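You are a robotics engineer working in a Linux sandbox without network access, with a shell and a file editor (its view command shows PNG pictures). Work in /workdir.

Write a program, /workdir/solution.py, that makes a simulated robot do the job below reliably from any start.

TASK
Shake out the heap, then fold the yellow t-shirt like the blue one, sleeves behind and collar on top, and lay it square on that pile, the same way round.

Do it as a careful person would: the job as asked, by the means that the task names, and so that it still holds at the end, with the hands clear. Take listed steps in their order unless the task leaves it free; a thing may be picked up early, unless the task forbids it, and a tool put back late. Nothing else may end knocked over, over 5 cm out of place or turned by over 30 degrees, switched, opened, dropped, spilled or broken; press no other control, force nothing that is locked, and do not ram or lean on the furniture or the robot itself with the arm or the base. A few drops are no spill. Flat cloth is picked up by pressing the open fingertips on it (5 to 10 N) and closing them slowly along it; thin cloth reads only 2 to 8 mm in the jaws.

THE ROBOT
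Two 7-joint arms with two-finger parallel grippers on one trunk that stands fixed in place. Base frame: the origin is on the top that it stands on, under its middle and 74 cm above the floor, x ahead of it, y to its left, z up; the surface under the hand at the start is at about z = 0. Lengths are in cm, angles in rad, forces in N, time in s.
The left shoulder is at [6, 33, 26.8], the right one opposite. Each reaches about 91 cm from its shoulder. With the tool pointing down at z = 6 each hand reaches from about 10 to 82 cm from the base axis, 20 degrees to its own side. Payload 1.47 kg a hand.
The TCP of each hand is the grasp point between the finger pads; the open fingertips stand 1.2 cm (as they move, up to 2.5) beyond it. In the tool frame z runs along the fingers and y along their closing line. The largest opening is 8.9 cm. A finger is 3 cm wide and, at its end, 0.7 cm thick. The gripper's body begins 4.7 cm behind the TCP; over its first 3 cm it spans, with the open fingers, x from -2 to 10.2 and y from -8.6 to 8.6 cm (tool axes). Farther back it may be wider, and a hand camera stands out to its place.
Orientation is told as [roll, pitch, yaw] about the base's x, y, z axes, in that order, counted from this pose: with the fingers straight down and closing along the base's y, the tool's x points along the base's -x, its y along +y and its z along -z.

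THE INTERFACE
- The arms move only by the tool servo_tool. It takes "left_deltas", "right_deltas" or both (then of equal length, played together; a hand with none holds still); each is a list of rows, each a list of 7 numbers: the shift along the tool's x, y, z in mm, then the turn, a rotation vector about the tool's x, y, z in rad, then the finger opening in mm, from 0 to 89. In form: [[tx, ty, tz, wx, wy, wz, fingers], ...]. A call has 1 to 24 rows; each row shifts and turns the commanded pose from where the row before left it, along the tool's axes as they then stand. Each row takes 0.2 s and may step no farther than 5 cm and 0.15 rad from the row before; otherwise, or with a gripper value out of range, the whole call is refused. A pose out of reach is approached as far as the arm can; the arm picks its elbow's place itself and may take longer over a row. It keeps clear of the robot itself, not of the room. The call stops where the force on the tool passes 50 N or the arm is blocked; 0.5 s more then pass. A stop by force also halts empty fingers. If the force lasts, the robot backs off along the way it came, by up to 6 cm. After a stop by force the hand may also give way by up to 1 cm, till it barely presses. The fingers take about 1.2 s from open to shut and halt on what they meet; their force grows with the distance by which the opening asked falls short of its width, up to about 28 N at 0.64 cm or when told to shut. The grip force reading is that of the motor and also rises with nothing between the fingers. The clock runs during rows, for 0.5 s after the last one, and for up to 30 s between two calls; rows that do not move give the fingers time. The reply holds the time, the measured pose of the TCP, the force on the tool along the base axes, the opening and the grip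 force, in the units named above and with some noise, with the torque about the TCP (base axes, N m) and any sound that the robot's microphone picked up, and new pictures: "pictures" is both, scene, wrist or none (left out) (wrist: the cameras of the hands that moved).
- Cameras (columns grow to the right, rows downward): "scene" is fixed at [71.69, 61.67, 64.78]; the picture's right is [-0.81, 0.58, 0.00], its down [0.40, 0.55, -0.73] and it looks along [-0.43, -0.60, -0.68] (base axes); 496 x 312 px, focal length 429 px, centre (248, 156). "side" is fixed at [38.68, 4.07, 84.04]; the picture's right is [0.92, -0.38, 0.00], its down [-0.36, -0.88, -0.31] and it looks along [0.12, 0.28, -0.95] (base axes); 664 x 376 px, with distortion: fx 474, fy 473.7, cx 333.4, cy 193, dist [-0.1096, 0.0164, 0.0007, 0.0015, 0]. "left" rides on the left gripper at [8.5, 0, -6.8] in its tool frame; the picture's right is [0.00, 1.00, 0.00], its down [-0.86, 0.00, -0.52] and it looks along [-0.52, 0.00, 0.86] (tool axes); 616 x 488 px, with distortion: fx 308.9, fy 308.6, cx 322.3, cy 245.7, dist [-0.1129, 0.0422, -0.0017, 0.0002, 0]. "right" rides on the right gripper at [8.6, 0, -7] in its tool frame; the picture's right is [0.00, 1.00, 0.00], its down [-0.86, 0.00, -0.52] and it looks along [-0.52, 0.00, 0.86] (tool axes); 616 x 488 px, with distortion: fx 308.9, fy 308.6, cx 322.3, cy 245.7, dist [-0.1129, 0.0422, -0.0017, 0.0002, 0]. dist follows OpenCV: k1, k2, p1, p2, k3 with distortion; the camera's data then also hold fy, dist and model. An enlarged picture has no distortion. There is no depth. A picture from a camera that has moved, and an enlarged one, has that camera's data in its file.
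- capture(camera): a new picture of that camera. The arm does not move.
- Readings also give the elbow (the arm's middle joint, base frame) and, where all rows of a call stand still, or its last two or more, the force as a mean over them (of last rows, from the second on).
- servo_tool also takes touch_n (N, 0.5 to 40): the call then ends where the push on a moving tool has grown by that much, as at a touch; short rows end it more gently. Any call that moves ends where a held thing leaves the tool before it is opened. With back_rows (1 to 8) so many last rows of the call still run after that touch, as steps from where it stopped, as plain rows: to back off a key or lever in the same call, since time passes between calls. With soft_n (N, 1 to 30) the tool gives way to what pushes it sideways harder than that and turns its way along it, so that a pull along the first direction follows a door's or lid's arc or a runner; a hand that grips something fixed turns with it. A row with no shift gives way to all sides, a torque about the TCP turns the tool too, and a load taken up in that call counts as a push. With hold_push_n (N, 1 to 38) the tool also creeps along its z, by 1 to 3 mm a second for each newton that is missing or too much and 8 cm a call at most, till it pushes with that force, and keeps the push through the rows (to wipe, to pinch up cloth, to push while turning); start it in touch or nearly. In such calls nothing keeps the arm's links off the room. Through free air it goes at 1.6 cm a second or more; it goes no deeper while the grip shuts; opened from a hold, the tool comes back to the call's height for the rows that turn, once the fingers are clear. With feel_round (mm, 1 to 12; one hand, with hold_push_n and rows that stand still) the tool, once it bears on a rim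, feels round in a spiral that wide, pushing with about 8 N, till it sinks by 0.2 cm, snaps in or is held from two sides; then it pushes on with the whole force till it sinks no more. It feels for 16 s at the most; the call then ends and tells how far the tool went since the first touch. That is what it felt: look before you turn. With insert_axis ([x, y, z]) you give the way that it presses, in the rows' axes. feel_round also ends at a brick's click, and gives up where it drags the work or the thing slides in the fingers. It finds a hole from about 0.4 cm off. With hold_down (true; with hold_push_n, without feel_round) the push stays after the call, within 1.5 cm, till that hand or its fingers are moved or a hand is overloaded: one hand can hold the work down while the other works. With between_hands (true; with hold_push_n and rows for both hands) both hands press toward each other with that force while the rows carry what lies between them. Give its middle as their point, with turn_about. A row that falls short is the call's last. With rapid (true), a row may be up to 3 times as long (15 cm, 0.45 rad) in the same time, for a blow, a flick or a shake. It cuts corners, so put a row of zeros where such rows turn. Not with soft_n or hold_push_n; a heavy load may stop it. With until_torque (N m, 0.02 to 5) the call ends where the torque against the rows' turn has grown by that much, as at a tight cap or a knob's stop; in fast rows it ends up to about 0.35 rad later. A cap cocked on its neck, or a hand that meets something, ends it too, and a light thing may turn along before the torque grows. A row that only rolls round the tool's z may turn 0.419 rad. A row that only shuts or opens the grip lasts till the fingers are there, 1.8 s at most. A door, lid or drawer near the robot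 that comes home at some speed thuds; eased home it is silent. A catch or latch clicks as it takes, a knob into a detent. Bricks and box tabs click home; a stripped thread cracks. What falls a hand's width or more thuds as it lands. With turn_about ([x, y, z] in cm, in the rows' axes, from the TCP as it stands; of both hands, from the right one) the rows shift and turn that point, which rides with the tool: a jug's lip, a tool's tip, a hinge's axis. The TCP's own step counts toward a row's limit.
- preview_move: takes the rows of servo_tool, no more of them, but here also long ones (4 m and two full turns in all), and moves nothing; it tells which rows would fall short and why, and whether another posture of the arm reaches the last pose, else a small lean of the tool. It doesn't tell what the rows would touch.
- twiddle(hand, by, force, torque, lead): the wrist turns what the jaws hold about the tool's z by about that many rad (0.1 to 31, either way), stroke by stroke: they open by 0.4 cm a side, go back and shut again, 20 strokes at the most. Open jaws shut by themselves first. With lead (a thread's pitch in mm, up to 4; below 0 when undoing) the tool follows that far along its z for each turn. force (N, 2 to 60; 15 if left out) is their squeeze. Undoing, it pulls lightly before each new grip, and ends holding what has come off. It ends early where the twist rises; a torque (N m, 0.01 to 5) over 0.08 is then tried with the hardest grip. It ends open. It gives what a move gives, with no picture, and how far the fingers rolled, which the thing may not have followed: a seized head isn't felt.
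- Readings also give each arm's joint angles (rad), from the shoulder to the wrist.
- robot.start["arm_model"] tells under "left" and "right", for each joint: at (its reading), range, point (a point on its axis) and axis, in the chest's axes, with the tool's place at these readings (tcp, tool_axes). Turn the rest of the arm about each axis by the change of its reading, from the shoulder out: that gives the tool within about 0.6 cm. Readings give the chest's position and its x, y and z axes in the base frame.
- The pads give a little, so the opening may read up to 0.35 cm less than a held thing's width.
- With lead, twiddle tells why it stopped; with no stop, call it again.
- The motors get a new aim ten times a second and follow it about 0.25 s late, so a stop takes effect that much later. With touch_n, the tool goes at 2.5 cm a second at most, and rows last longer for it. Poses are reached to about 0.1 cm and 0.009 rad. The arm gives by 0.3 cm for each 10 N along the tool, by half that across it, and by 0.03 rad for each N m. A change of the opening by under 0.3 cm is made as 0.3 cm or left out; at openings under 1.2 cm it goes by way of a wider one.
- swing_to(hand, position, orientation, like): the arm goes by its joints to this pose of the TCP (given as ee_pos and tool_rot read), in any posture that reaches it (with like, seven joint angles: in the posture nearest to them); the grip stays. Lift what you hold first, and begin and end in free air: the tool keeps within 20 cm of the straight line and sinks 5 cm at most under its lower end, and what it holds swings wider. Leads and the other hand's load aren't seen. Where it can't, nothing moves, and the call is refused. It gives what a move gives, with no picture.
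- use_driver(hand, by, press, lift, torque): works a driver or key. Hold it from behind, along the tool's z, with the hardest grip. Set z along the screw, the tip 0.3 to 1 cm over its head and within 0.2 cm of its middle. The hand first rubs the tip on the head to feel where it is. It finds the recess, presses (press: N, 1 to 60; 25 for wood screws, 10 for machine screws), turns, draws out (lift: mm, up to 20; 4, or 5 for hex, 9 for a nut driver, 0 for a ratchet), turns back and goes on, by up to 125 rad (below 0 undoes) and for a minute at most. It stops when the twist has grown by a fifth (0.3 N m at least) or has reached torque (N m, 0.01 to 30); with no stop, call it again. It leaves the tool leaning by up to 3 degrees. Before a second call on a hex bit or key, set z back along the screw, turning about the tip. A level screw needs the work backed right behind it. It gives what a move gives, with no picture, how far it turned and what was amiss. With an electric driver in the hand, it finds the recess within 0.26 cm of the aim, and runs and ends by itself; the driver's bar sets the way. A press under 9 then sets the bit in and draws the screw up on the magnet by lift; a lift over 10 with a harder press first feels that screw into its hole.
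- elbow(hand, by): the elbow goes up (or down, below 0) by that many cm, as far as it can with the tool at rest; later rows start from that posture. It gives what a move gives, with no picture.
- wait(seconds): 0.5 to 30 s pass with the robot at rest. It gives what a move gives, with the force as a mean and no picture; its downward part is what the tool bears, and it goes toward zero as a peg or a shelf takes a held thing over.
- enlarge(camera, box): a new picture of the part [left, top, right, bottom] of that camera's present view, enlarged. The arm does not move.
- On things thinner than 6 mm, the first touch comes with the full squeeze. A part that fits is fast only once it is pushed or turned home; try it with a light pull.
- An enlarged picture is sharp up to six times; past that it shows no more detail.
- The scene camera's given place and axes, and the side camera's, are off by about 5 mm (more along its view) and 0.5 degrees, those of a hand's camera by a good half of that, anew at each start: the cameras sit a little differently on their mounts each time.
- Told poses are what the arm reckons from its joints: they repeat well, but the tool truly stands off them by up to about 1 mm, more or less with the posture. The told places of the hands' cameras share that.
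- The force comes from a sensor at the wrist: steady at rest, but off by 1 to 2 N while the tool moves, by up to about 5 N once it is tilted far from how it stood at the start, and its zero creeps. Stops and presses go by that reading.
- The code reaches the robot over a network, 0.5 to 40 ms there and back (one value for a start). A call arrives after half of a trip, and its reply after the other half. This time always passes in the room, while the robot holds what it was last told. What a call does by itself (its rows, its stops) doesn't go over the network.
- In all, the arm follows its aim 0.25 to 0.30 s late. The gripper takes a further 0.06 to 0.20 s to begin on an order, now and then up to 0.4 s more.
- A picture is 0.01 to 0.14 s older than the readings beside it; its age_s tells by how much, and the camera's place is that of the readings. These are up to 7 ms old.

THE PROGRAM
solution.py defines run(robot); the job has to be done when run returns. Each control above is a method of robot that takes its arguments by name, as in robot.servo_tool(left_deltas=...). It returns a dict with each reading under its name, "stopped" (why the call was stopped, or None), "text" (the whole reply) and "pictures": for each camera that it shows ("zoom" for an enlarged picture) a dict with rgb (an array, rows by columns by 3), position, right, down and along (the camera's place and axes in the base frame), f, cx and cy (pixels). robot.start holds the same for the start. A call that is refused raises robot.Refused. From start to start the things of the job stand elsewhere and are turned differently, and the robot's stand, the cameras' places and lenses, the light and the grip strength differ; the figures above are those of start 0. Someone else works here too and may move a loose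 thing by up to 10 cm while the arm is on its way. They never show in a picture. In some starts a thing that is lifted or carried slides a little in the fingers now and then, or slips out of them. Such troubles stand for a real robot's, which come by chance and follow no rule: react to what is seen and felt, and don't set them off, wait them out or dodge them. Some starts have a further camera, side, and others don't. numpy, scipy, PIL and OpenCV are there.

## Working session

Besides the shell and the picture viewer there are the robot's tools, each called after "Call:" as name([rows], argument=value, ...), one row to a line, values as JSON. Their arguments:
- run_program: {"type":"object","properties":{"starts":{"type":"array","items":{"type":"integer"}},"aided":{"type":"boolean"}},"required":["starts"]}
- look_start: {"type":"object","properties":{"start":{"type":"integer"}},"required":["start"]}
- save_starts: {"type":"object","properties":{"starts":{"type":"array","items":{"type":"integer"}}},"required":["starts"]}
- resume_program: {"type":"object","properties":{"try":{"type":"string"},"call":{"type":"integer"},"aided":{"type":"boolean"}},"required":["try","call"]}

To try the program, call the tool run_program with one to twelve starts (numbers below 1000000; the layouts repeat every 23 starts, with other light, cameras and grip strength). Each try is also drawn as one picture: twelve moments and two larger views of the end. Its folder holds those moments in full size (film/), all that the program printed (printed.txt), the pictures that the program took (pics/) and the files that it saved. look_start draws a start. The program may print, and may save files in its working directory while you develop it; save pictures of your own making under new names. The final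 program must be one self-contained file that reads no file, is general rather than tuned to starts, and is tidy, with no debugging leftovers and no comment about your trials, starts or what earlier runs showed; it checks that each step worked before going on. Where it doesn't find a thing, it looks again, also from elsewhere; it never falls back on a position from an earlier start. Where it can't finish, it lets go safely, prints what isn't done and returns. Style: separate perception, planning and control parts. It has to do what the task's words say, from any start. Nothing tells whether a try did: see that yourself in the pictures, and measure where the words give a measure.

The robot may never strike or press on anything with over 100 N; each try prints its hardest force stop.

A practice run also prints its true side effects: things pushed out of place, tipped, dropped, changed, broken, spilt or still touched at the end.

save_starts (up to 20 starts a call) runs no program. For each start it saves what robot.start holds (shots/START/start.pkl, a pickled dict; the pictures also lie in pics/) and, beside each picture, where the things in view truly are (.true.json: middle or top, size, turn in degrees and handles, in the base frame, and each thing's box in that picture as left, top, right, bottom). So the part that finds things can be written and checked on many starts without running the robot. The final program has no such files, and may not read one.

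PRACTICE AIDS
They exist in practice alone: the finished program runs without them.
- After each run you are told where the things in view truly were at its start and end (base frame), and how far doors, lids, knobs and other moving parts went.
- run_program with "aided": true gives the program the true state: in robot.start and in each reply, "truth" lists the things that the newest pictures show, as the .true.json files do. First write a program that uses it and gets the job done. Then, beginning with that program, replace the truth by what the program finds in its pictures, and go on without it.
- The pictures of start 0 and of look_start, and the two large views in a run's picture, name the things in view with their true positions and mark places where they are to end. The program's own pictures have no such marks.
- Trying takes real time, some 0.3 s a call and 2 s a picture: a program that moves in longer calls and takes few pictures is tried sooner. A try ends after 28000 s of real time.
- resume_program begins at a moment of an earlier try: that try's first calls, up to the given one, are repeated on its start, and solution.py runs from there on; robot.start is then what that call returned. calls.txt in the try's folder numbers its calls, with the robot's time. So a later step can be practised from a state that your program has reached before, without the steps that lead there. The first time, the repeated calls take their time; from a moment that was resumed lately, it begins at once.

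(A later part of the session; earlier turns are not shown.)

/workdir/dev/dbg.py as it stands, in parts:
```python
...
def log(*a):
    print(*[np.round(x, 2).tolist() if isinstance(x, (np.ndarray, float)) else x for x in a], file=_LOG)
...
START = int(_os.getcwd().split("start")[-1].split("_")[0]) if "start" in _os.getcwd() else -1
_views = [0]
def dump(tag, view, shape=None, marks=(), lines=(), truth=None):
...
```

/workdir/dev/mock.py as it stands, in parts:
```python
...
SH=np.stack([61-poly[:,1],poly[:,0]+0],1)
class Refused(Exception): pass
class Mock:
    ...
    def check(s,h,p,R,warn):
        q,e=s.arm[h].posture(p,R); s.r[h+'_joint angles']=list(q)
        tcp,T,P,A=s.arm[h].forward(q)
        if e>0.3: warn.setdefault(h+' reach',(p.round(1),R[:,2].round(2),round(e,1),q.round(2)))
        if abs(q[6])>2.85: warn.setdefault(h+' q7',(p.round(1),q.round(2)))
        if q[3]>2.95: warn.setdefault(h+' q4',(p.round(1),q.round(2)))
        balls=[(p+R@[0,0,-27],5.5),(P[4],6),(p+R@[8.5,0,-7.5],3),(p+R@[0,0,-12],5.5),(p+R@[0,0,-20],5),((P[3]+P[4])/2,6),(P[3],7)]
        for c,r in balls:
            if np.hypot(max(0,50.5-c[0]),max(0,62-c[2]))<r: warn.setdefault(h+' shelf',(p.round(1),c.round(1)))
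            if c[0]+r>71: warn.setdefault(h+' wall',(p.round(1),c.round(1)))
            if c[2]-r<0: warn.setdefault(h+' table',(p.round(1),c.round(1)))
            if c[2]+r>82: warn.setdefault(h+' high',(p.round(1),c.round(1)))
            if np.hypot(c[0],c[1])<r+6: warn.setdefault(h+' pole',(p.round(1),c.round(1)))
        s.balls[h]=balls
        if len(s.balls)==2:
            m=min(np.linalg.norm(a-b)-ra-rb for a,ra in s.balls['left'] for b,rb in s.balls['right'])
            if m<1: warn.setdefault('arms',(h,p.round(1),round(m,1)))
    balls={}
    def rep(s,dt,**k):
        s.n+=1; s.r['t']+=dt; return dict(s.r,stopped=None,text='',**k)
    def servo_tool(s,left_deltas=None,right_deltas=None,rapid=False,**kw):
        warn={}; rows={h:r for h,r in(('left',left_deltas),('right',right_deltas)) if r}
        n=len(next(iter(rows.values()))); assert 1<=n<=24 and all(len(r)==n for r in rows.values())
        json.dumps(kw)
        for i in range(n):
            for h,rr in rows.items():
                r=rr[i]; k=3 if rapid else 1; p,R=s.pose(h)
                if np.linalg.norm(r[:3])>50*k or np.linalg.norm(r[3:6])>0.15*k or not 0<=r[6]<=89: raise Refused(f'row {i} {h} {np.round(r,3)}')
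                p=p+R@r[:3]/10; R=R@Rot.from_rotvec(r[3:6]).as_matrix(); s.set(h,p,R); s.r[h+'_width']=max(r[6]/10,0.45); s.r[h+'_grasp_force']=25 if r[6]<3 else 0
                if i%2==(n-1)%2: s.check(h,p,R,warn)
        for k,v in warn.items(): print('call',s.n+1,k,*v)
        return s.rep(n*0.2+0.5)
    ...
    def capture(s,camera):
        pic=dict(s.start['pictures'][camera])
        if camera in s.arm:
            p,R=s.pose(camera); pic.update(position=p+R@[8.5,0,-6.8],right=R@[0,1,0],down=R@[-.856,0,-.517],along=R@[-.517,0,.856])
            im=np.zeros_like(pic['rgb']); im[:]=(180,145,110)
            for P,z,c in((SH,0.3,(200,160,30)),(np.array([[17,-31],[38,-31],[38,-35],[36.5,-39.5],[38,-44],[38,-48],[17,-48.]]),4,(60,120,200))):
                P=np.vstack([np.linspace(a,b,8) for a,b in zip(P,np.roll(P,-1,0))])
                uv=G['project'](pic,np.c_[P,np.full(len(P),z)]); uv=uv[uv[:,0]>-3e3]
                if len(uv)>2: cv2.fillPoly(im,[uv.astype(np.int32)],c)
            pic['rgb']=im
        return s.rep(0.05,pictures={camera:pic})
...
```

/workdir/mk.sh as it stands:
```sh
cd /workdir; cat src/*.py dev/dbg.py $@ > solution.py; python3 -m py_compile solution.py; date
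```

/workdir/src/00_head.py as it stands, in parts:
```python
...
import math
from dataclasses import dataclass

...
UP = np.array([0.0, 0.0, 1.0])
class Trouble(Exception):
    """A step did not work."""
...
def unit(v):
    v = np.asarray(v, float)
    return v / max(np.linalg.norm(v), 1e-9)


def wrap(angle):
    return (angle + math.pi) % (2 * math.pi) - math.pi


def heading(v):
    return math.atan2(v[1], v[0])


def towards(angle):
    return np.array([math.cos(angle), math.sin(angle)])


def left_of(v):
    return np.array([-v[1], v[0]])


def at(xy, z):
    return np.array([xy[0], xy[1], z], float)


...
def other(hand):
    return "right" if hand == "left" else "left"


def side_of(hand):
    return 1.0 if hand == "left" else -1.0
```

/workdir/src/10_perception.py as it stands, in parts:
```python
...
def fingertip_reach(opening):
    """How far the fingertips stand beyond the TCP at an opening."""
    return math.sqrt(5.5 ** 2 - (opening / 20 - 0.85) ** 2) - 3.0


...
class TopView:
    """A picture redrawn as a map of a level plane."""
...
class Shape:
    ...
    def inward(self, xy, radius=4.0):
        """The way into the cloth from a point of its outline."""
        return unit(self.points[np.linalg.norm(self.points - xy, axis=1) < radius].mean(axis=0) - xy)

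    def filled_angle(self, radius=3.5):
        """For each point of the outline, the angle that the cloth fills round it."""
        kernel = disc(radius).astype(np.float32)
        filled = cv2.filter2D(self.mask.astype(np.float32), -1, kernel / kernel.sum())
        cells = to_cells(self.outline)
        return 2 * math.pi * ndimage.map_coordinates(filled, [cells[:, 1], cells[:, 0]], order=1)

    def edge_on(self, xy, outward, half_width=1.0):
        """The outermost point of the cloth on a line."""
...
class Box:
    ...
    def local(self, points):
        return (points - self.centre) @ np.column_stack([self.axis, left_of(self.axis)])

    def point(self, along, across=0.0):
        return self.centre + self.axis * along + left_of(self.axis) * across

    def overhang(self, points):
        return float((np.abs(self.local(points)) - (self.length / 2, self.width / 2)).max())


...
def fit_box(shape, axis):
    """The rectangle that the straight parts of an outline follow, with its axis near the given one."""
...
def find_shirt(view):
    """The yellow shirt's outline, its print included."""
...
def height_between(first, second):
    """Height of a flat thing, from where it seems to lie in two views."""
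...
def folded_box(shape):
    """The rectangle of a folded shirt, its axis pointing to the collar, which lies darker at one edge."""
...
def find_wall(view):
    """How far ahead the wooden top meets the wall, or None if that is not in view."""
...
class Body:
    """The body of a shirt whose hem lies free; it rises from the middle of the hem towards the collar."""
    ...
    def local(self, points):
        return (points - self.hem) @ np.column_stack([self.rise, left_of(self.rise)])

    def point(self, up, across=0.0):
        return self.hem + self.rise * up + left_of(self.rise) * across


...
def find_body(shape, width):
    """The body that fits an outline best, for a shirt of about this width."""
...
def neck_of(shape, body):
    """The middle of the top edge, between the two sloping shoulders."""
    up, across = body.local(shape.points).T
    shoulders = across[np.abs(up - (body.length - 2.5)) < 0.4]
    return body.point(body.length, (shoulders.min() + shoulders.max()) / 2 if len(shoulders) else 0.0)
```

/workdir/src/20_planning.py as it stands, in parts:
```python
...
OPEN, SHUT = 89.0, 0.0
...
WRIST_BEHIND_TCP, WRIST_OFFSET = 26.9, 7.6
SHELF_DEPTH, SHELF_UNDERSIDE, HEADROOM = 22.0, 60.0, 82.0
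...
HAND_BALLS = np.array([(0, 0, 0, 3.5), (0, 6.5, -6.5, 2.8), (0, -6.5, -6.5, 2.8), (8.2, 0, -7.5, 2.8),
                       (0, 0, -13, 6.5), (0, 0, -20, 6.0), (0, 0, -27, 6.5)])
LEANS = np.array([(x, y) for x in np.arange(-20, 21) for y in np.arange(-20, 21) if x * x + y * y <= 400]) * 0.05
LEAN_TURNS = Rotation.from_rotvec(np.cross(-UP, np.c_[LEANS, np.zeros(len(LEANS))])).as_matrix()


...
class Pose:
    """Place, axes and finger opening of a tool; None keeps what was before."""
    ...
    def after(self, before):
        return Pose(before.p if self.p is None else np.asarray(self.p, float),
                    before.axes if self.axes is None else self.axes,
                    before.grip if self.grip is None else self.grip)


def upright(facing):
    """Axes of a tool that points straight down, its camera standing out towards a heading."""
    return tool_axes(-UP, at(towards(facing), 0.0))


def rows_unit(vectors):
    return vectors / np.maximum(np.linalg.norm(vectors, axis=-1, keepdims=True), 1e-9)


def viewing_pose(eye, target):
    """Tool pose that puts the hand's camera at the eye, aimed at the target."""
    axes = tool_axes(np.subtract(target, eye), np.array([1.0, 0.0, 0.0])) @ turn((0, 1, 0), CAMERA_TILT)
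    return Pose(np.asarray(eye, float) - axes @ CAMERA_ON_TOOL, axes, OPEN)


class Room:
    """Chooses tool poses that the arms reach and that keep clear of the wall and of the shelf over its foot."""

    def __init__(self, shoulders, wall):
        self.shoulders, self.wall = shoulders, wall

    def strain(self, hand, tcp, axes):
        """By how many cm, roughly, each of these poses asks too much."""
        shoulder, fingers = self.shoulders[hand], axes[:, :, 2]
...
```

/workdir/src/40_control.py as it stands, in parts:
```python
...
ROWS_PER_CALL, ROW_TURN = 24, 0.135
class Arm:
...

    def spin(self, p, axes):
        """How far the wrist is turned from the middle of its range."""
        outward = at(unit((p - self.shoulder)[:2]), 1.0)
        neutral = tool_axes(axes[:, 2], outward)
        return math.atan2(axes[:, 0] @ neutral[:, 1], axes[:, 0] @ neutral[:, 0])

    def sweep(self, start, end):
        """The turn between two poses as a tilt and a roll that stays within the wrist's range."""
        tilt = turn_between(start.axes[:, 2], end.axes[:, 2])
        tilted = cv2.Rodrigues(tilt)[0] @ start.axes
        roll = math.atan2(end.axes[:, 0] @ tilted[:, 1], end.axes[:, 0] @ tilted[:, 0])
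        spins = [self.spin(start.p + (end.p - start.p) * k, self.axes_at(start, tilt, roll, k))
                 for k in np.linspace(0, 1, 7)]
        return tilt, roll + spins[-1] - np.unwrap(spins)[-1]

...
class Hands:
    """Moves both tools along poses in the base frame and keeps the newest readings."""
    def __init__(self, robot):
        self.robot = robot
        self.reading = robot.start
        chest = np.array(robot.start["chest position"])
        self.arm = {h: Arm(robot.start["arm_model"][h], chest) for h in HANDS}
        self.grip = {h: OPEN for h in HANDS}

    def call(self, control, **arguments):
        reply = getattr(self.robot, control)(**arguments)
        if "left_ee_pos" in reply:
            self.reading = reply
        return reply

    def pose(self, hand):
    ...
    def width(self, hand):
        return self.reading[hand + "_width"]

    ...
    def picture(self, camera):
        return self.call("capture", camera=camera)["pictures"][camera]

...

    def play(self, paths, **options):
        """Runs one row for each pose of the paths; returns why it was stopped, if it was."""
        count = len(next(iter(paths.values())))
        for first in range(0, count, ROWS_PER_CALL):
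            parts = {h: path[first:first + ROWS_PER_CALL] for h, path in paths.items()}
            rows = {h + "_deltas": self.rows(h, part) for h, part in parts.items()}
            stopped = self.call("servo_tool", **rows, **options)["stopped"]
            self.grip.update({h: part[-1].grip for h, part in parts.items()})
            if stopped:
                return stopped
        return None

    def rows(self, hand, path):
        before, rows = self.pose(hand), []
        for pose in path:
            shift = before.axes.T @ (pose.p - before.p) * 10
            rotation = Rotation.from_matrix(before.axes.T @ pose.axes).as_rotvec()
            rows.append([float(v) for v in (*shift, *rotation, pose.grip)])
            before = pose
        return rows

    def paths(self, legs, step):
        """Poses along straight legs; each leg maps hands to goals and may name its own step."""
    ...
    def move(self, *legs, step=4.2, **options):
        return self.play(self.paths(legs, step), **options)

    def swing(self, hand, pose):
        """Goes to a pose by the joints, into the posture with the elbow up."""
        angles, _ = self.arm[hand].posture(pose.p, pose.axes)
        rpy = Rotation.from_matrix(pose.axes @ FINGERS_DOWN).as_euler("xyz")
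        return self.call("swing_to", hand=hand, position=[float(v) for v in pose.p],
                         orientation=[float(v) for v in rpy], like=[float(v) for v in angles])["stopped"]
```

```bash
cd /workdir && python3 - <<'EOF'
s=open('src/20_planning.py').read()
s=s[:s.index('class Room:')]
s+='''def wrist_spin(shoulder, tcp, axes):
    """How far the wrist is turned from the middle of its range, and where the middle has the camera."""
    fingers = axes[..., 2]
    outward = rows_unit((tcp - WRIST_BEHIND_TCP * fingers - shoulder) * (1, 1, 0)) + 0.15 * UP
    neutral = rows_unit(outward - fingers * np.sum(outward * fingers, axis=-1, keepdims=True))
    camera = axes[..., 0]
    return np.arctan2(np.sum(camera * np.cross(fingers, neutral), axis=-1), np.sum(camera * neutral, axis=-1)), neutral


class Room:
    """Chooses tool poses that the arms reach and that keep clear of the wall and of the shelf above its foot."""

    def __init__(self, shoulders, wall):
        self.shoulders, self.wall = shoulders, wall

    def strain(self, hand, tcp, axes):
        """By how many cm each of these poses asks too much of the arm or of the room, and of the wrist."""
        spin, neutral = wrist_spin(self.shoulders[hand], tcp, axes)
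        reach = np.linalg.norm(tcp - WRIST_BEHIND_TCP * axes[:, :, 2] - WRIST_OFFSET * neutral - self.shoulders[hand], axis=1)
        balls = tcp[:, None] + np.einsum("nij,kj->nki", axes, HAND_BALLS[:, :3])
        front, top = balls[..., 0] + HAND_BALLS[:, 3], balls[..., 2] + HAND_BALLS[:, 3]
        shelf = np.minimum(front - (self.wall - SHELF_DEPTH), top - SHELF_UNDERSIDE)
        excess = [reach - 63.0, 18.5 - reach, front.max(axis=1) - (self.wall - 1.0), shelf.max(axis=1),
                  top.max(axis=1) - HEADROOM]
        return np.maximum(excess, 0).sum(axis=0), 10 * np.maximum(np.abs(spin) - 2.6, 0)

    def pose(self, hand, tip, facing, lean=(0.0, 0.0), grip=SHUT, level=False):
        """The pose that has the fingertips at a point, with the fingers leaning as near to a wish as can be.

        The point's height is that of the fingertips' lowest corner; level keeps both fingertips equally high.
        """
        leans = np.outer(np.arange(-12, 13) * 0.05, towards(facing)) if level else LEANS
        axes = (lean_turns(leans) if level else LEAN_TURNS) @ upright(facing)
        drop = 1.5 * np.abs(axes[:, 2, 0]) + (grip / 20 + 0.6) * np.abs(axes[:, 2, 1])
        tcp = np.asarray(tip, float) + np.outer(drop, UP) - axes[:, :, 2] * fingertip_reach(grip)
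        strain, twist = self.strain(hand, tcp, axes)
        best = np.argmin(strain + np.sum((leans - lean) ** 2, axis=1))
        return Pose(tcp[best], axes[best], grip, float(strain[best] + twist[best]))


@dataclass
class Grasp:
    """A pinch over an edge of the cloth: one finger stands on it, depth inside the edge, the other beside it."""
    edge: np.ndarray
    inward: np.ndarray
    depth: float = 2.3
    gap: float = 2.0
    floor: float = 0.0
    thickness: float = 0.3
    lean: tuple = (0.0, 0.0)
    facing: float = None

    @property
    def spot(self):
        return self.edge + self.inward * self.depth

    @property
    def opening(self):
        return min(OPEN, 10 * (self.depth + self.gap))

    def pose(self, room, hand, above=0.0):
        middle = self.spot - self.inward * self.opening / 20
        return room.pose(hand, at(middle, self.floor + self.thickness + above), self.facing, self.lean, self.opening, True)


def edge_grasp(shape, xy, outward, **details):
    return Grasp(shape.edge_on(xy, outward), -outward, **details)


def tip_grasp(shape, tip):
    return Grasp(tip, shape.inward(tip), depth=2.8, thickness=0.4)


def aim(room, hand, grasp, later=(), avoid=None):
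    """Settles which way the camera faces in a grasp; returns the strain of the better way.

    later lists the points, with the turn, that the hand goes to next; avoid is where the other hand stands.
    """
    def judged(facing):
        pose = replace(grasp, facing=facing).pose(room, hand)
        strain = pose.strain + sum(room.pose(hand, point, facing + by).strain for point, by in later)
        crowding = 0.0 if avoid is None else max(0.0, 18.0 - np.linalg.norm(grasp.spot + 8.5 * towards(facing) - avoid))
        spin = abs(wrist_spin(room.shoulders[hand], pose.p, pose.axes)[0])
        return strain + crowding + 3 * (1 + pose.axes[2, 2]) + 0.1 * spin, strain, facing

    _, strain, grasp.facing = min(judged(heading(grasp.inward) + by) for by in (-math.pi / 2, math.pi / 2))
    return strain


def aim_freely(room, hand, grasp, later=(), avoid=None):
    """Like aim, but the fingers may also close at a slant to the way into the cloth."""
    options = [replace(grasp, inward=towards(heading(grasp.inward) + by)) for by in (0, -0.3, 0.3, -0.6, 0.6)]
    strains = [aim(room, hand, option, later, avoid) for option in options]
    best = int(np.argmin(np.array(strains) + (0, 0.1, 0.1, 0.3, 0.3)))
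    return options[best], strains[best]


def farthest_tips(shape):
    """The two pointed places of an outline that lie farthest apart, the left one first."""
    points, bluntness = shape.outline[::2], shape.filled_angle()[::2]
    worth = np.linalg.norm(points[:, None] - points, axis=2) - 1.5 * (bluntness[:, None] + bluntness)
    return sorted(points[list(np.unravel_index(np.argmax(worth), worth.shape))], key=lambda p: -p[1])


def tip_towards(shape, distances):
    """The pointed place of an outline for which a distance is largest."""
    return shape.outline[np.argmax(distances - 1.0 * shape.filled_angle())]


def squaring_turn(left, right):
    """The turn that sets two hands side by side."""
    return wrap(math.pi / 2 - heading(left - right))


def laying_path(hang, run):
    """Points (way made, height) along which a hanging cloth is drawn down flat over a run."""
    return [(min(1.5, run - hang + 1), hang), (0.45 * hang, 0.6 * hang), (0.82 * hang, 0.26 * hang),
            (run - 0.06 * hang, 0.08 * hang), (run, 0.0)]


def folding_path(start, end, landing, count=8):
    """Points of an arch along which the fingertips carry an edge over a fold."""
    angles = np.arange(1, count + 1) * math.pi / count
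    rise = 0.36 * np.linalg.norm(end - start) + 0.5
    return [at(start + (end - start) * (1 - math.cos(a)) / 2, rise * math.sin(a) + 0.4 + (landing - 0.4) * a / math.pi)
            for a in angles]
'''
s=s.replace('''LEAN_TURNS = Rotation.from_rotvec(np.cross(-UP, np.c_[LEANS, np.zeros(len(LEANS))])).as_matrix()
''','''

def lean_turns(leans):
    """The turns that make fingers lean by these level vectors, whose length is the angle."""
    return Rotation.from_rotvec(np.cross(-UP, np.c_[leans, np.zeros(len(leans))])).as_matrix()


LEAN_TURNS = lean_turns(LEANS)
''')
open('src/20_planning.py','w').write(s)
s=open('src/00_head.py').read()
s=s.replace("import dataclass","import dataclass, replace")
open('src/00_head.py','w').write(s)

s=open('src/40_control.py').read()
a=s.index('    def spin(self'); b=s.index('    def sweep(')
s=s[:a]+'''    def spin(self, p, axes):
        return float(wrist_spin(self.shoulder, p, axes)[0])

'''+s[b:]
a=s.index('    def play(self'); b=s.index('    def rows(')
s=s[:a]+'''    def tip(self, hand):
        pose = self.pose(hand)
        return pose.p + pose.axes[:, 2] * fingertip_reach(pose.grip)

    def holds(self, hand):
        return self.grip[hand] == SHUT and self.width(hand) > 0.03

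    def play(self, paths, **options):
        """Runs one row for each pose of the paths; tells whether a touch that was asked for ended it."""
        count = len(next(iter(paths.values())))
        for first in range(0, count, ROWS_PER_CALL):
            parts = {h: path[first:first + ROWS_PER_CALL] for h, path in paths.items()}
            rows = {h + "_deltas": self.rows(h, part) for h, part in parts.items()}
            stopped = self.call("servo_tool", **rows, **options)["stopped"]
            for h, part in parts.items():
                self.grip[h] = part[-1].grip if not stopped or part[0].grip == part[-1].grip else self.opening(h)
            if stopped and "touch_n" in options and not any(word in stopped for word in ("limit", "blocked", "left the")):
                return True
            if stopped:
                raise Trouble(stopped)
            miss = max(np.linalg.norm(self.pose(h).p - part[-1].p) for h, part in parts.items())
            if miss > 1.5 and "hold_push_n" not in options:
                raise Trouble(f"a hand fell {miss:.0f} cm short of its aim")
        return False

    def opening(self, hand):
        return min(OPEN, 10 * self.width(hand)) if self.width(hand) > 1.5 else SHUT

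'''+s[b:]
s=s.replace('''            rotation = Rotation.from_matrix(before.axes.T @ pose.axes).as_rotvec()
            rows.append([float(v) for v in (*shift, *rotation, pose.grip)])
            before = pose
''','''            rotation = Rotation.from_matrix(before.axes.T @ pose.axes).as_rotvec()
            rotation *= min(1.0, 0.149 / max(np.linalg.norm(rotation), 1e-9))
            shift *= min(1.0, longest / max(np.linalg.norm(shift), 1e-9))
            rows.append([float(v) for v in (*shift, *rotation, pose.grip)])
            before = Pose(before.p + before.axes @ shift / 10, before.axes @ cv2.Rodrigues(rotation)[0])
''').replace("def rows(self, hand, path):","def rows(self, hand, path, longest):").replace("self.rows(h, part) for","self.rows(h, part, 149.0 if options.get(\"rapid\") else 49.9) for")
s=s.replace('''        return self.call("swing_to", hand=hand, position=[float(v) for v in pose.p],
                         orientation=[float(v) for v in rpy], like=[float(v) for v in angles])["stopped"]''','''        self.call("swing_to", hand=hand, position=[float(v) for v in pose.p],
                  orientation=[float(v) for v in rpy], like=[float(v) for v in angles])''')
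s=s.replace('''        reply = getattr(self.robot, control)(**arguments)
''','''        try:
            reply = getattr(self.robot, control)(**arguments)
        except self.robot.Refused as refusal:
            raise Trouble(f"{control} was refused: {refusal}") from refusal
''')
open('src/40_control.py','w').write(s)
EOF
cat > src/50_skills.py <<'EOF'


class Skills:
    """Looking, pinching, shaking and laying, with one hand or with both."""

    def __init__(self, robot):
        self.hands = Hands(robot)
        self.room = Room({h: self.hands.arm[h].shoulder for h in HANDS}, wall=68.0)
        self.facing = {h: 0.0 for h in HANDS}

    def poses(self, tips, lean=None, grip=SHUT, **more):
        """A leg that brings the fingertips of some hands to points."""
        leg = {h: self.room.pose(h, tip, self.facing[h], (lean or {}).get(h, (0.0, 0.0)), grip) for h, tip in tips.items()}
        if max(pose.strain for pose in leg.values()) > 2.5:
            raise Trouble("a place is out of reach")
        return {**leg, **more}

    def rest(self, hand):
        return self.room.pose(hand, (31, side_of(hand) * 38, 27), 0.0, grip=OPEN)

    def clearing(self, hands):
        """Legs that take empty hands up from the cloth and out to their own sides."""
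        low = [h for h in hands if self.hands.tip(h)[2] < 16]
        up = {h: Pose(at(self.hands.pose(h).p, max(11.0, self.hands.pose(h).p[2]))) for h in low}
        aside = {h: self.room.pose(h, (35, side_of(h) * 20, 20), 0.0, grip=OPEN) for h in low}
        return [up, aside] if low else []

    def view(self, hand, eye, target, height):
        """A map of the table from a hand's camera, the other hand out of the way unless it holds something."""
        free = [h for h in HANDS if not self.hands.holds(h)]
        leg = {h: viewing_pose(eye, at(target, 0.0)) if h == hand else self.rest(h) for h in free}
        self.hands.move(*self.clearing(free), leg)
        return TopView(self.hands.picture(hand), height, self.hands.pose(hand))

    def pinch(self, grasps):
        """Takes the cloth over its edges: the inner fingers press and stay, the outer ones close on them."""
        hands = self.hands
        for hand, grasp in grasps.items():
            self.facing[hand] = grasp.facing
        down = {h: grasp.pose(self.room, h) for h, grasp in grasps.items()}
        if max(pose.strain for pose in down.values()) > 1.0:
            raise Trouble("the cloth is out of reach")

        def above(by):
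            return {h: replace(pose, p=pose.p + UP * by) for h, pose in down.items()}

        idle = [h for h in HANDS if h not in grasps and not hands.holds(h)]
        near = {h: self.room.pose(h, (min(pose.p[0], 44), pose.p[1] + side_of(h) * 7, 21), grasps[h].facing, grip=pose.grip)
                for h, pose in down.items() if np.linalg.norm(hands.pose(h).p - pose.p) > 20}
        hands.move(*([{**near, **{h: self.rest(h) for h in idle}}] if near else []),
                   above(8.0), {**above(1.2), "step": 3.0}, {**above(0.0), "step": 0.6})
        here = {h: hands.pose(h) for h in grasps}
        hands.play({h: [Pose(here[h].p + at(grasp.inward, 0) * grasp.opening / 20 * shut * self.FOLLOW, here[h].axes,
                             grasp.opening * (1 - shut)) for shut in (0, 0, 0.25, 0.5, 0.75, 1, 1)]
                    for h, grasp in grasps.items()}, hold_push_n=7.0)
        weak = [h for h in grasps if hands.reading[h + "_grasp_force"] < 14]
        if weak:
            hands.play({h: [replace(hands.pose(h), grip=grip) for grip in (3.2, SHUT, SHUT)] for h in weak})
        self.check_hold(grasps)

    FOLLOW = 1.0

    def check_hold(self, holding):
        if not all(self.hands.holds(h) for h in holding):
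            raise Trouble("a hand holds no cloth")

    def shake(self, holding, offsets):
        here = {h: self.hands.pose(h) for h in holding}
        self.hands.play({h: [replace(pose, p=pose.p + offset) for offset in np.array(offsets, float)]
                         for h, pose in here.items()}, rapid=True)
        self.check_hold(holding)

    def stretch(self, longest):
        """Draws the hands apart till the cloth between them is taut; returns its span."""
        left, right = (self.hands.tip(h) for h in HANDS)
        more = longest - np.linalg.norm(left - right)
        if more > 1:
            self.hands.move({h: Pose(self.hands.pose(h).p + unit(left - right) * side_of(h) * more / 2) for h in HANDS},
                            step=0.5, touch_n=2.5)
        self.check_hold(HANDS)
        return np.linalg.norm(self.hands.tip("left") - self.hands.tip("right"))

    def release(self, outwards, wipe=4.5):
        """Opens and strokes outwards just over the cloth, which lays down the edge that was held."""
        hands = self.hands
        here = {h: hands.pose(h) for h in outwards}

        def leg(way, height, grip):
            return {h: Pose(pose.p + at(outwards[h] * way, height + grip / 20 * abs(pose.axes[2, 1])), grip=grip)
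                    for h, pose in here.items()}

        hands.play({h: [replace(pose, p=here[h].p)] for h, pose in leg(0.0, 0.0, 14.0).items() for pose in [pose.after(here[h])]})
        room = min(self.room_ahead(h, outwards[h], wipe) for h in outwards)
        hands.move({**leg(room, 0.0, 34.0), "step": 1.2}, leg(room, 6.0, 34.0))

    def room_ahead(self, hand, direction, way):
        """How far a hand can go in a direction, up to a given way."""
        pose, ways = self.hands.pose(hand), np.linspace(0.0, way, 10)
        strain, _ = self.room.strain(hand, pose.p + np.outer(ways, at(direction, 0)), np.tile(pose.axes, (len(ways), 1, 1)))
        return ways[np.argmax(ways - 20 * np.maximum(strain - strain[0] - 0.3, 0))]
EOF
cat > src/60_job.py <<'EOF'


class Job(Skills):
    """The steps of the task; each looks first, acts on what it saw and leaves both hands empty."""

    def __init__(self, robot):
        super().__init__(robot)
        self.pile = self.pile_top = self.centre = self.ends = None
        self.shaken = False

    # ---- finding things

    def survey(self):
        """Finds the wall and the pile, and from them the free part of the table."""
        hands = self.hands
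        hands.move({h: Pose((min(p[0], 36.0), side_of(h) * max(side_of(h) * p[1], 22.0), 30.0))
                    for h in HANDS for p in [hands.pose(h).p]})
        hands.swing("right", viewing_pose((36, -30, 44), (33, -38, 0)))
        hands.swing("left", viewing_pose((42, 22, 42), (50, 22, 0)))
        wall = find_wall(TopView(hands.picture("left"), 0.0, hands.pose("left")))
        self.room.wall = wall or self.room.wall
        self.find_pile()
        self.centre = np.array([min(self.room.wall, 72.0) - 34.5, max(0.0, self.pile.centre[1] + 40.0)])

    def find_pile(self):
        """Measures the top shirt of the pile from two places."""
        for hand, y in (("right", -38), ("right", -52), ("right", -10), ("left", 20), ("left", 40)):
            first = find_pile(self.view(hand, (36, y + 8, 44), (33, y), 3.0))
            if first is None:
                continue
            x, y = first.centre
            hand = "right" if y < 0 else "left"
            second = find_pile(self.view(hand, (x + 4, y, 38), (x - 1, y), 3.0))
            if second is None or second.cut_off:
                continue
            baseline = np.linalg.norm(np.subtract(first.view.picture["position"], second.view.picture["position"])[:2])
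            if first.cut_off or baseline < 12:
                first = find_pile(self.view(hand, (x + 8, y - side_of(hand) * 16, 40), (x, y), 3.0))
            if first is None:
                continue
            self.pile_top = float(np.clip(height_between(first, second), 1.0, 12.0)) + 0.9
            self.pile = folded_box(find_pile(TopView(second.view.picture, self.pile_top - 0.5, second.view.gripper)))
            return
        raise Trouble("the blue shirt was not found")

    def look(self, near=None, eye=54.0, height=0.5, hand="left"):
        """The whole outline of the yellow shirt; where it is not in full view, from other places too."""
        places = [self.centre if near is None else near] + [self.centre + (x, y) for x in (14, -5) for y in (24, -24)]
        for x, y in places:
            for _ in range(3):
                ahead = min(x + 3, 42.0 if eye > 40 else 56.0)
                shape = find_shirt(self.view(hand, (ahead, y, eye), (x - 0.2 * eye, y), height))
                if shape is None:
                    break
                if not shape.cut_off:
                    return shape
                x, y = (shape.outline.min(axis=0) + shape.outline.max(axis=0)) / 2
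            eye = 54.0
        raise Trouble("the yellow shirt was not found")

    # ---- shaking out

    @property
    def shirt_length(self):
        return 2 * self.pile.length + 1.0

    @property
    def shirt_width(self):
        return 0.75 * self.shirt_length

    def flatten(self):
        """Shakes the shirt out till it lies flat on its face, collar towards the robot."""
        near, fresh = self.centre + (16, 22), True
        for _ in range(12):
            shape = self.look(near, *((38.0, 1.0) if near is not None else ()))
            body = find_body(shape, self.shirt_width)
            size = self.shirt_length * self.shirt_width
            hem_free = body is not None and body.misfit < 2.0 and shape.area > 0.72 * size
            flat = hem_free and body.length > 0.9 * self.shirt_length and shape.area > 0.9 * size
            ends, self.ends, near = self.ends, None, None
            try:
                if flat and self.shaken and shape.printed < 15 and body.rise[0] < -0.95:
                    return shape, body
                if flat and shape.printed >= 15 and body.rise[0] < -0.7:
                    self.turn_round(shape, body)
                elif hem_free:
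                    self.spread_by_hem(shape, body)
                elif ends is not None:
                    self.spread_by_apex(shape, ends)
                elif fresh:
                    near = self.spread_by_tips(shape, farthest_tips(shape))
                    fresh = near is not None
                else:
                    self.spread_by_tail(shape, tip_towards(shape, np.linalg.norm(shape.outline - shape.centre, axis=1)))
            except Trouble:
                self.let_go()
        raise Trouble("the shirt does not lie flat")

    def pair(self, left, right):
        """Settles two grasps that are to be lifted side by side; returns them and their strain."""
        by, y = squaring_turn(left.spot, right.spot), self.centre[1]
        chosen = {h: aim_freely(self.room, h, grasp, [((x, y + side_of(h) * 18, z), by) for x, z in ((15, 35), (55, 1))], rival.spot)
                  for h, grasp, rival in (("left", left, right), ("right", right, left))}
        return {h: grasp for h, (grasp, _) in chosen.items()}, max(strain for _, strain in chosen.values())

    def spread_by_tips(self, shape, tips):
        """Spreads the shirt between two tips, or, if they are out of reach, draws it in and tells where to."""
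        grasps, strain = self.pair(*(tip_grasp(shape, tip) for tip in tips))
        if strain > 0.5:
            return self.draw_in(shape, tips)
        self.pinch(grasps)
        self.spread(0.8 * self.shirt_length, stretch=True)
        return None

    def draw_in(self, shape, tips):
        """Drags the shirt by its leading tip to where both hands reach it."""
        way = self.centre + (8, 6) - shape.centre
        for tip in sorted(tips, key=lambda p: -p @ way):
            hand = "left" if tip[1] > self.centre[1] - 5 else "right"
            grasp, strain = aim_freely(self.room, hand, tip_grasp(shape, tip), [(at(tip + way, 1), 0.0)])
            if strain <= 0.5:
                break
        self.pinch({hand: grasp})
        self.hands.move(self.poses({hand: at(grasp.spot + 0.1 * way, 3.0)}), self.poses({hand: at(grasp.spot + way, 3.0)}),
                        self.poses({hand: at(grasp.spot + 1.05 * way, 0.6)}), step=2.5)
        self.release({hand: -grasp.inward})
        return shape.centre + way

    def spread_by_apex(self, shape, ends):
        """Goes on from a shirt that was spread between two ends and does not show its hem."""
        depths = np.abs((shape.outline - ends[0]) @ left_of(unit(ends[1] - ends[0])))
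        apex = tip_towards(shape, depths)
        if depths.max() > 0.55 * self.shirt_length and np.linalg.norm(ends[1] - ends[0]) > 0.95 * self.shirt_length:
            far = tip_towards(shape, np.linalg.norm(shape.outline - apex, axis=1))
            self.spread_by_tips(shape, sorted((apex, far), key=lambda p: -p[1]))
        else:
            self.spread_by_tail(shape, apex)

    def spread_by_tail(self, shape, tip):
        """Dangles the shirt from one tip and spreads it between that and the end that hangs lowest."""
        options = [(*aim_freely(self.room, h, tip_grasp(shape, tip), [(at(self.centre + (0, side_of(h) * 24), 1), 0.0)]), h)
                   for h in HANDS]
        grasp, _, hand = min(options, key=lambda o: o[1] - 0.01 * side_of(o[2]) * (tip[1] - self.centre[1]))
        self.pinch({hand: grasp})
        self.trail(hand)
        helper, held = other(hand), self.hands.tip(hand)[:2]
        x, y = self.centre + (0, side_of(helper) * 12)
        shape = find_shirt(self.view(helper, (x + 3, y, 42), (x - 3, y), 0.8))
        if shape is None:
            raise Trouble("the shirt's end was not found")
        tail = tip_towards(shape, np.linalg.norm(shape.outline - held, axis=1))
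        self.pinch({helper: aim_freely(self.room, helper, tip_grasp(shape, tail))[0]})
        self.spread(0.8 * self.shirt_length, stretch=True)

    def trail(self, hand):
        """Shakes the shirt from one hand and draws it out across the table."""
        side, (x, y), hang = side_of(hand), self.centre, 1.25 * self.shirt_length
        start, lean = self.hands.tip(hand), {hand: (0.35, -side * 0.75)}
        up = self.poses({hand: at(start + 0.1 * (at(self.centre, 0) - start), max(start[2], 14.0))})
        self.facing[hand] = -side * 1.0
        self.hands.move({**up, other(hand): self.rest(other(hand))}, self.poses({hand: (x, y + side * 4, 34)}),
                        self.poses({hand: (x, y - side * 10, hang + 1)}, lean))
        self.shake([hand], [(0, 0, 5), (0, 0, 5), (0, 0, -5), (0, 0, -5)] * 3 + [(0, 0, 0)] * 2)
        self.facing[hand] = -side * math.pi / 2
        self.hands.move(self.poses({hand: (x, y - side * 22, hang - 4)}, lean), self.poses({hand: (x + 2, y + side * 4, 18)}),
                        self.poses({hand: (x + 3, y + side * 24, 2)}))
        self.check_hold([hand])

    def hem_grasps(self, shape, body, swapped=False):
        grasps = [edge_grasp(shape, body.point(5.0, side * (body.width / 2 - 2.3)), -body.rise) for side in (1, -1)]
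        grasps.sort(key=lambda grasp: grasp.edge[0] if swapped else -grasp.edge[1])
        return dict(zip(HANDS, grasps))

    def spread_by_hem(self, shape, body, swapped=False):
        grasps = self.hem_grasps(shape, body, swapped)
        by = squaring_turn(grasps["left"].spot, grasps["right"].spot)
        for hand, grasp in grasps.items():
            later = [((x, self.centre[1] + side_of(hand) * 14, z), by) for x, z in ((12, 42), (56, 1))]
            aim(self.room, hand, grasp, later, grasps[other(hand)].spot)
        self.pinch(grasps)
        self.spread(self.shirt_length - 2.0, stretch=False)

    def turn_round(self, shape, body):
        """Drags the hem a quarter turn round, and spreads the shirt with the hands on the other corners."""
        grasps = self.hem_grasps(shape, body)
        span = np.linalg.norm(grasps["left"].spot - grasps["right"].spot) - 1.0
        first, pivot = heading(-body.rise), self.centre + (1, 10)

        def tips(angle, radius, z):
            outward = towards(angle)
            return {h: at(pivot + outward * radius + left_of(outward) * side_of(h) * span / 2, z) for h in HANDS}

        for hand, grasp in grasps.items():
            aim(self.room, hand, grasp, [(tips(-math.pi / 2, 20, 1)[hand], -math.pi / 2 - first)], grasps[other(hand)].spot)
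        self.pinch(grasps)
        legs = [self.poses({h: at(grasp.spot, 5.0) for h, grasp in grasps.items()})]
        for angle, radius, z in ((-0.5, 15, 8), (-1.0, 12, 8), (-math.pi / 2, 10, 6), (-math.pi / 2, 20, 0.6)):
            self.facing = {h: grasp.facing + angle - first for h, grasp in grasps.items()}
            legs.append(self.poses(tips(angle, radius, z)))
        self.hands.move(*legs)
        self.release({h: towards(-math.pi / 2) for h in HANDS})
        turned = Body(pivot + (0, -22), towards(math.pi / 2), body.width, body.length, 0.0)
        self.spread_by_hem(self.look(), turned, swapped=True)

    def spread(self, hang, stretch):
        """Lifts what both hands hold, shakes it out between them and draws it flat on to the table."""
        hands, (x, y) = self.hands, self.centre
        tips = {h: hands.tip(h) for h in HANDS}
        middle = (tips["left"] + tips["right"]) / 2
        span = np.linalg.norm((tips["left"] - tips["right"])[:2]) - 0.6

        def both(ahead, z):
            return self.poses({h: (ahead, y + side_of(h) * span / 2, z) for h in HANDS})

        up = self.poses({h: at(0.98 * tip + 0.02 * middle + 0.1 * (at(self.centre, 0) - middle), 10.0) for h, tip in tips.items()})
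        by = squaring_turn(tips["left"], tips["right"])
        self.facing = {h: facing + by for h, facing in self.facing.items()}
        hands.move(up, both(0.3 * middle[0] + 0.7 * x, 20.0), both(x - 7, hang + 2))
        for _ in range(2 if stretch else 1):
            span = self.stretch(1.25 * self.shirt_length) - 0.5 if stretch else span
            self.shake(HANDS, [(5, 0, 3), (5, 0, 3), (-5, 0, -2), (-5, 0, -2)] * 2 + [(0, 0, 0)] * 2)
            if span > self.shirt_length:
                break
        self.shaken = True
        end = x + self.shirt_length / 2 - 2.0
        start = max(12.0, end - hang - 8.0)
        hands.move(both(start, hang + 2), *(both(start + way, z + 0.7) for way, z in laying_path(hang, end - start)))
        self.check_hold(HANDS)
        self.ends = [hands.tip(h)[:2] for h in HANDS]
        self.release({h: towards(0.0) for h in HANDS})

    def let_go(self):
        """Sets down whatever the hands still hold and opens them."""
        hands = self.hands
        holding = [h for h in HANDS if hands.holds(h)]
        empty = [h for h in HANDS if h not in holding]
        if empty:
            hands.play({h: [replace(hands.pose(h), grip=40.0)] for h in empty})
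        if len(holding) == 1 and hands.tip(holding[0])[2] > 12:
            hands.move(*self.clearing(empty), {h: self.rest(h) for h in empty})
            self.trail(holding[0])
        elif holding:
            hands.move(self.poses({h: at(hands.tip(h), min(hands.tip(h)[2], 4.0)) for h in holding}))
        if holding:
            hands.play({h: [replace(hands.pose(h), grip=40.0)] for h in holding})

    # ---- folding

    SIDE_LEAN = 0.0

    def fold_over(self, grasps, ends, landing, lean=0.0):
        """Pinches edges of the cloth and lays them over to the far side of a fold."""
        self.pinch(grasps)
        paths = {h: folding_path(grasp.spot, ends[h], landing) for h, grasp in grasps.items()}
        onward = {h: unit(ends[h] - grasp.spot) for h, grasp in grasps.items()}
        count = len(next(iter(paths.values())))
        self.hands.move(*(self.poses({h: path[k] for h, path in paths.items()},
                                     {h: np.add(grasps[h].lean, -onward[h] * lean * (k + 1) / count) for h in grasps})
                          for k in range(count)), step=3.0)
        self.check_hold(grasps)
        self.release(onward)

    def fold_side(self, shape, body, side, landing):
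        """Folds one side of the body, with its sleeve, on to the back."""
        outward, line = left_of(body.rise) * side, self.pile.width / 2 + 0.4
        up, across = body.local(shape.outline).T
        tip = np.argmax(np.where(up > 0.55 * body.length, side * across, -np.inf))
        sleeve = edge_grasp(shape, body.point(np.clip(up[tip] - 2.5, 0.63 * body.length, 0.74 * body.length)), outward)
        corner = edge_grasp(shape, body.point(2.6), outward, depth=2.0)
        near = "left" if outward[1] > 0 else "right"
        grasps = {near: sleeve, other(near): corner}
        ends = {h: grasp.spot - 2 * outward * (side * body.local(grasp.spot)[1] - line) for h, grasp in grasps.items()}
        for hand, grasp in grasps.items():
            aim(self.room, hand, grasp, [(at(ends[hand], 1), 0.0)], grasps[other(hand)].spot)
        self.fold_over(grasps, ends, landing, self.SIDE_LEAN)

    def fold_in_half(self, shape, strip):
        """Lays the shoulders over on to the hem; the strip's axis points to the hem."""
        along = strip.local(shape.points)[:, 0]
        line = (np.percentile(along, 0.3) + strip.length / 2) / 2 + 0.5
        grasps = {}
        for hand in HANDS:
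            grasp = edge_grasp(shape, strip.point(0.0, side_of(hand) * (strip.width / 2 - 2.2)), -strip.axis, depth=2.8, thickness=0.5)
            grasps[hand] = replace(grasp, facing=heading(strip.axis) + side_of(hand) * math.pi / 2,
                                   lean=-left_of(strip.axis) * side_of(hand) * 0.1)
        ends = {h: grasp.spot + 2 * strip.axis * (line - strip.local(grasp.spot)[0]) for h, grasp in grasps.items()}
        self.fold_over(grasps, ends, 1.8, 0.2)

    def fold(self, shape, body):
        neck = neck_of(shape, body)
        body = replace(body, rise=unit(neck - body.hem))
        self.fold_side(shape, body, 1, 1.1)
        shape = self.look()
        self.fold_side(shape, body, -1, 1.4)
        shape = self.look(height=1.0)
        self.fold_in_half(shape, fit_box(shape, -body.rise))
        shape = self.look(body.point(10), 36.0, 1.5)
        return shape, fit_box(shape, -body.rise)

    # ---- stacking

    CARRY = (0.0, 4.0)

    def stack(self, shape, packet):
        """Carries the folded shirt by one edge and lays it on the pile."""
        hand = "right" if self.pile.centre[1] < 0 else "left"
        angle, depth = self.CARRY
        outward, onward = (towards(heading(box.axis) + angle) for box in (packet, self.pile))
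        grasp = edge_grasp(shape, packet.centre, outward, depth=depth, gap=1.5, thickness=0.8)
        end = self.pile.point(*packet.local(grasp.spot))
        hang = -((shape.points - grasp.spot) @ outward).min()
        by = wrap(heading(onward) - heading(outward))
        aim(self.room, hand, grasp, [(at(end, self.pile_top), by), (at(end - onward * hang, self.pile_top + hang), by)])
        self.pinch({hand: grasp})
        clear = self.pile_top + hang + 4.0
        legs = [self.poses({hand: at(grasp.spot - outward * hang * back, z)}) for back, z in ((0.08, 0.3 * hang), (0.6, hang), (0.8, clear))]
        self.facing[hand] += by
        start, lean = end - onward * (hang + 1.0), {hand: -onward * 0.4}
        legs.append(self.poses({hand: at(start, clear)}, lean))
        self.hands.move(*legs, step=3.0)
        self.check_hold([hand])
        self.hands.move(*(self.poses({hand: at(start + onward * way, self.pile_top + 1.3 + z)}, lean)
                          for way, z in laying_path(hang, hang + 1.0)), step=2.0)
        self.check_hold([hand])
        self.release({hand: onward})
EOF
cat > dev/dbg2.py <<'EOF'
def _wrap(name):
    f = getattr(Job, name)
    def g(s, *a, **k):
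        log("==", name, *[x for x in a if isinstance(x, (int, float, str))])
        try: r = f(s, *a, **k)
        except Trouble as e:
            log("== trouble in", name, e); raise
        return r
    setattr(Job, name, g)
for _n in [n for n in vars(Job) if callable(getattr(Job, n)) and not n.startswith("_") and n not in ("pair", "hem_grasps", "look")]: _wrap(_n)
_look = Job.look
def _looked(s, *a, **k):
    shape = _look(s, *a, **k)
    b = find_body(shape, s.shirt_width)
    log("== look", _views[0] + 1, "area", shape.area, "print", shape.printed, *(("w", b.width, "l", b.length, "m", b.misfit, "rise", b.rise, "hem", b.hem) if b else ()))
    dump("look", shape.view, shape, truth=s.hands.truth)
    return shape
Job.look = _looked
_pinch = Skills.pinch
def _pinched(s, grasps):
    for h, g in grasps.items(): log("== pinch", h, g.edge, g.inward, "facing", float(g.facing))
    return _pinch(s, grasps)
Skills.pinch = _pinched
EOF
cat > dev/e6.py <<'EOF'
def run(robot):
    J = Job(robot)
    V = START % 12
    J.FOLLOW = 0.0 if V % 4 == 3 else 1.0
    J.SIDE_LEAN = 0.45 if V % 2 else 0.0
    J.CARRY = [(0.0, 4.0), (0.0, 6.0), (-math.pi / 2, 4.5)][V % 3]
    try:
        J.survey()
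        log("pile", J.pile.centre, J.pile.axis, J.pile.length, J.pile.width, J.pile_top, "wall", J.room.wall, J.centre)
        shape, body = J.flatten()
        shape, packet = J.fold(shape, body)
        log("packet", packet.centre, packet.axis, packet.length, packet.width, packet.overhang(shape.outline))
        J.stack(shape, packet)
        shape = J.look(J.pile.centre, 38.0, J.pile_top + 1.5, "right")
        packet = fit_box(shape, J.pile.axis)
        log("final", J.pile.local(packet.centre), wrap(heading(packet.axis) - heading(J.pile.axis)), packet.length, packet.width, packet.overhang(shape.outline), J.pile.overhang(shape.outline))
    except Trouble as e:
        log("TROUBLE", e)
EOF
python3 - <<'EOF'
s=open('/workdir/dev/mock.py').read()
a=s.index("            for P,z,c in("); b=s.index("                P=np.vstack")
s=s[:a]+"            for P,z,c in((np.array([[17,-31],[38,-31],[38,-35],[36.5,-39.5],[38,-44],[38,-48],[17,-48.]])+PILE,3.5,(60,120,200)),(s.shape(),0.3,(200,160,30)))+((((np.array([[30,-4],[38,-4],[38,4],[30,4.]])+[0,YC],0.3,(40,60,140)),)) if s.stage()=='up' else ())+((np.array([[31,-36],[36,-36],[36,-43],[31,-43.]])+PILE,3.5,(45,95,165)),(np.array([[WALL,-70],[90,-70],[90,60],[WALL,60.]]),0,(110,140,120))):\n"+s[b:]
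s=s.replace("class Refused(","""PILE=np.array([float(v) for v in os.environ.get('PILE','0,-9').split(',')]); WALL=71.3; YC=max(0,PILE[1]+0.5)
HEAP=np.array([float(v) for v in os.environ.get('HEAP','55,27').split(',')])
SEQ=os.environ.get('SEQ','heap,T,flat,side1,strip,packet,done').split(',')
half=[(0,0),(16,0),(16,24),(20,23.5),(24,33),(6,42),(0,41)]
poly=np.array(half+[(-x,y) for x,y in half[-2:0:-1]],float)
F=lambda P:np.stack([58-np.array(P,float)[:,1],np.array(P,float)[:,0]+YC],1)
SHAPES=dict(heap=HEAP+np.array([[3,-12.5],[9,-6],[9,2],[5,8],[-5.4,11],[-9,6.5],[-8,-1],[-3,-9]]),T=F([(-16,34),(16,34),(16,9),(24,3),(23,1),(-23,1),(-24,3),(-16,9)]),flat=F(poly),up=F(poly),
  side1=F(np.c_[np.maximum(poly[:,0],-8.8),poly[:,1]]),strip=F(np.c_[np.clip(poly[:,0],-8.8,8.8),np.where(poly[:,1]>30,np.maximum(poly[:,1],40.5),poly[:,1])]),packet=F([(-8.8,-1),(8.8,-1),(8.8,20),(-8.8,20)]),done=np.array([[17,-31],[38,-31],[38,-48],[17,-48.]])+PILE,
  kite=F([(25,2),(-25,2),(-15,32),(-5,28)]),tri=F([(25,2),(-25,2),(0,20)]),tail=F([(24,18),(-24,20),(0,28)]),turned=np.stack([38.5+poly[:,0],YC-12+poly[:,1]],1))
class Refused(""")
s=s.replace("    balls={}\n","    balls={}; k=0; was=False\n    def stage(s): return SEQ[min(s.k,len(SEQ)-1)]\n    def shape(s): return SHAPES[s.stage()]\n")
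s=s.replace("        for k,v in warn.items(): print('call'","        now=any(s.r[h+'_width']<0.5 for h in s.arm)\n        if s.was and not now: s.k+=1\n        s.was=now\n        for k,v in warn.items(): print('call'")
s=s.replace("if abs(q[6])>2.85:","if abs(q[6])>2.85 and s.n>1:").replace("q[3]>2.95","q[3]>3.06").replace("if c[0]+r>71:","if c[0]+r>WALL:")
s=s.replace("P=np.vstack([np.linspace(a,b,8)","P=np.vstack([np.linspace(a,b,16)")
open('/workdir/dev/mock.py','w').write(s)
EOF
sh mk.sh dev/dbg2.py dev/e6.py; time python3 dev/mock.py 0; grep -v "^#" /tmp/mock_start0/log.txt
```

```text
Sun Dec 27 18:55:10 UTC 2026
call 35 arms right [27.8  2.4  6.9] 1.0
call 37 arms right [27.8  7.8  9.5] -0.3
call 38 arms left [55.4  1.1 11. ] 0.1
call 42 arms left [27.9  0.4 10. ] 1.0
call 44 arms left [27.9 -5.4  3.8] 0.4
call 45 arms left [27.9 -7.6 11. ] -0.9
done calls 46 t 106
== survey
== find_pile
pile [27.6, -48.5] [1.0, 0.0] 20.8 16.6 4.31 wall 71.4 [36.9, 0.0]
== flatten
== look 1 area 284.4 print 0.0 w 21.74 l 14.92 m 8.25 rise [-0.83, -0.56] hem [61.64, 31.03]
== spread_by_tips
== pinch left [49.66, 37.53] [0.34, -0.94] facing 0.34
== pinch right [58.0, 14.88] [-0.15, 0.99] facing 0.15
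== spread 34.08
== look 2 area 1135.16 print 0.0 w 31.8 l 32.8 m 0.1 rise [1.0, 0.0] hem [24.2, 0.1]
== spread_by_hem
== pinch left [24.2, 13.7] [1.0, 0.0] facing -1.57
== pinch right [24.2, -13.5] [1.0, 0.0] facing 1.57
== spread 40.6
== look 3 area 1432.72 print 0.0 w 31.8 l 41.52 m 0.09 rise [-1.0, 0.0] hem [58.0, 0.1]
== fold
== fold_side 1 1.1
== fold_over 1.1 0.0
== pinch right [27.76, -22.8] [0.0, 1.0] facing -0.0
== pinch left [55.4, -15.8] [0.0, 1.0] facing -0.0
== look 4 area 1071.92 print 0.0 w 24.6 l 41.59 m 2.17 rise [-1.0, 0.0] hem [58.0, 3.68]
== fold_side -1 1.4
== fold_over 1.4 0.0
== pinch left [27.91, 23.0] [-0.0, -1.0] facing -0.0
== pinch right [55.4, 16.0] [-0.0, -1.0] facing -0.0
== look 5 area 719.72 print 0.0 w 40.8 l 17.41 m 3.72 rise [0.0, -1.0] hem [37.39, 8.8]
== fold_in_half
== fold_over 1.8 0.2
== pinch left [16.8, 6.6] [1.0, 0.0] facing 1.57
== pinch right [16.8, -6.4] [1.0, 0.0] facing -1.57
== trouble in fold_over the cloth is out of reach
== trouble in fold_in_half the cloth is out of reach
== trouble in fold the cloth is out of reach
TROUBLE the cloth is out of reach
real	0m3.883s
user	0m3.834s
sys	0m0.301s
```

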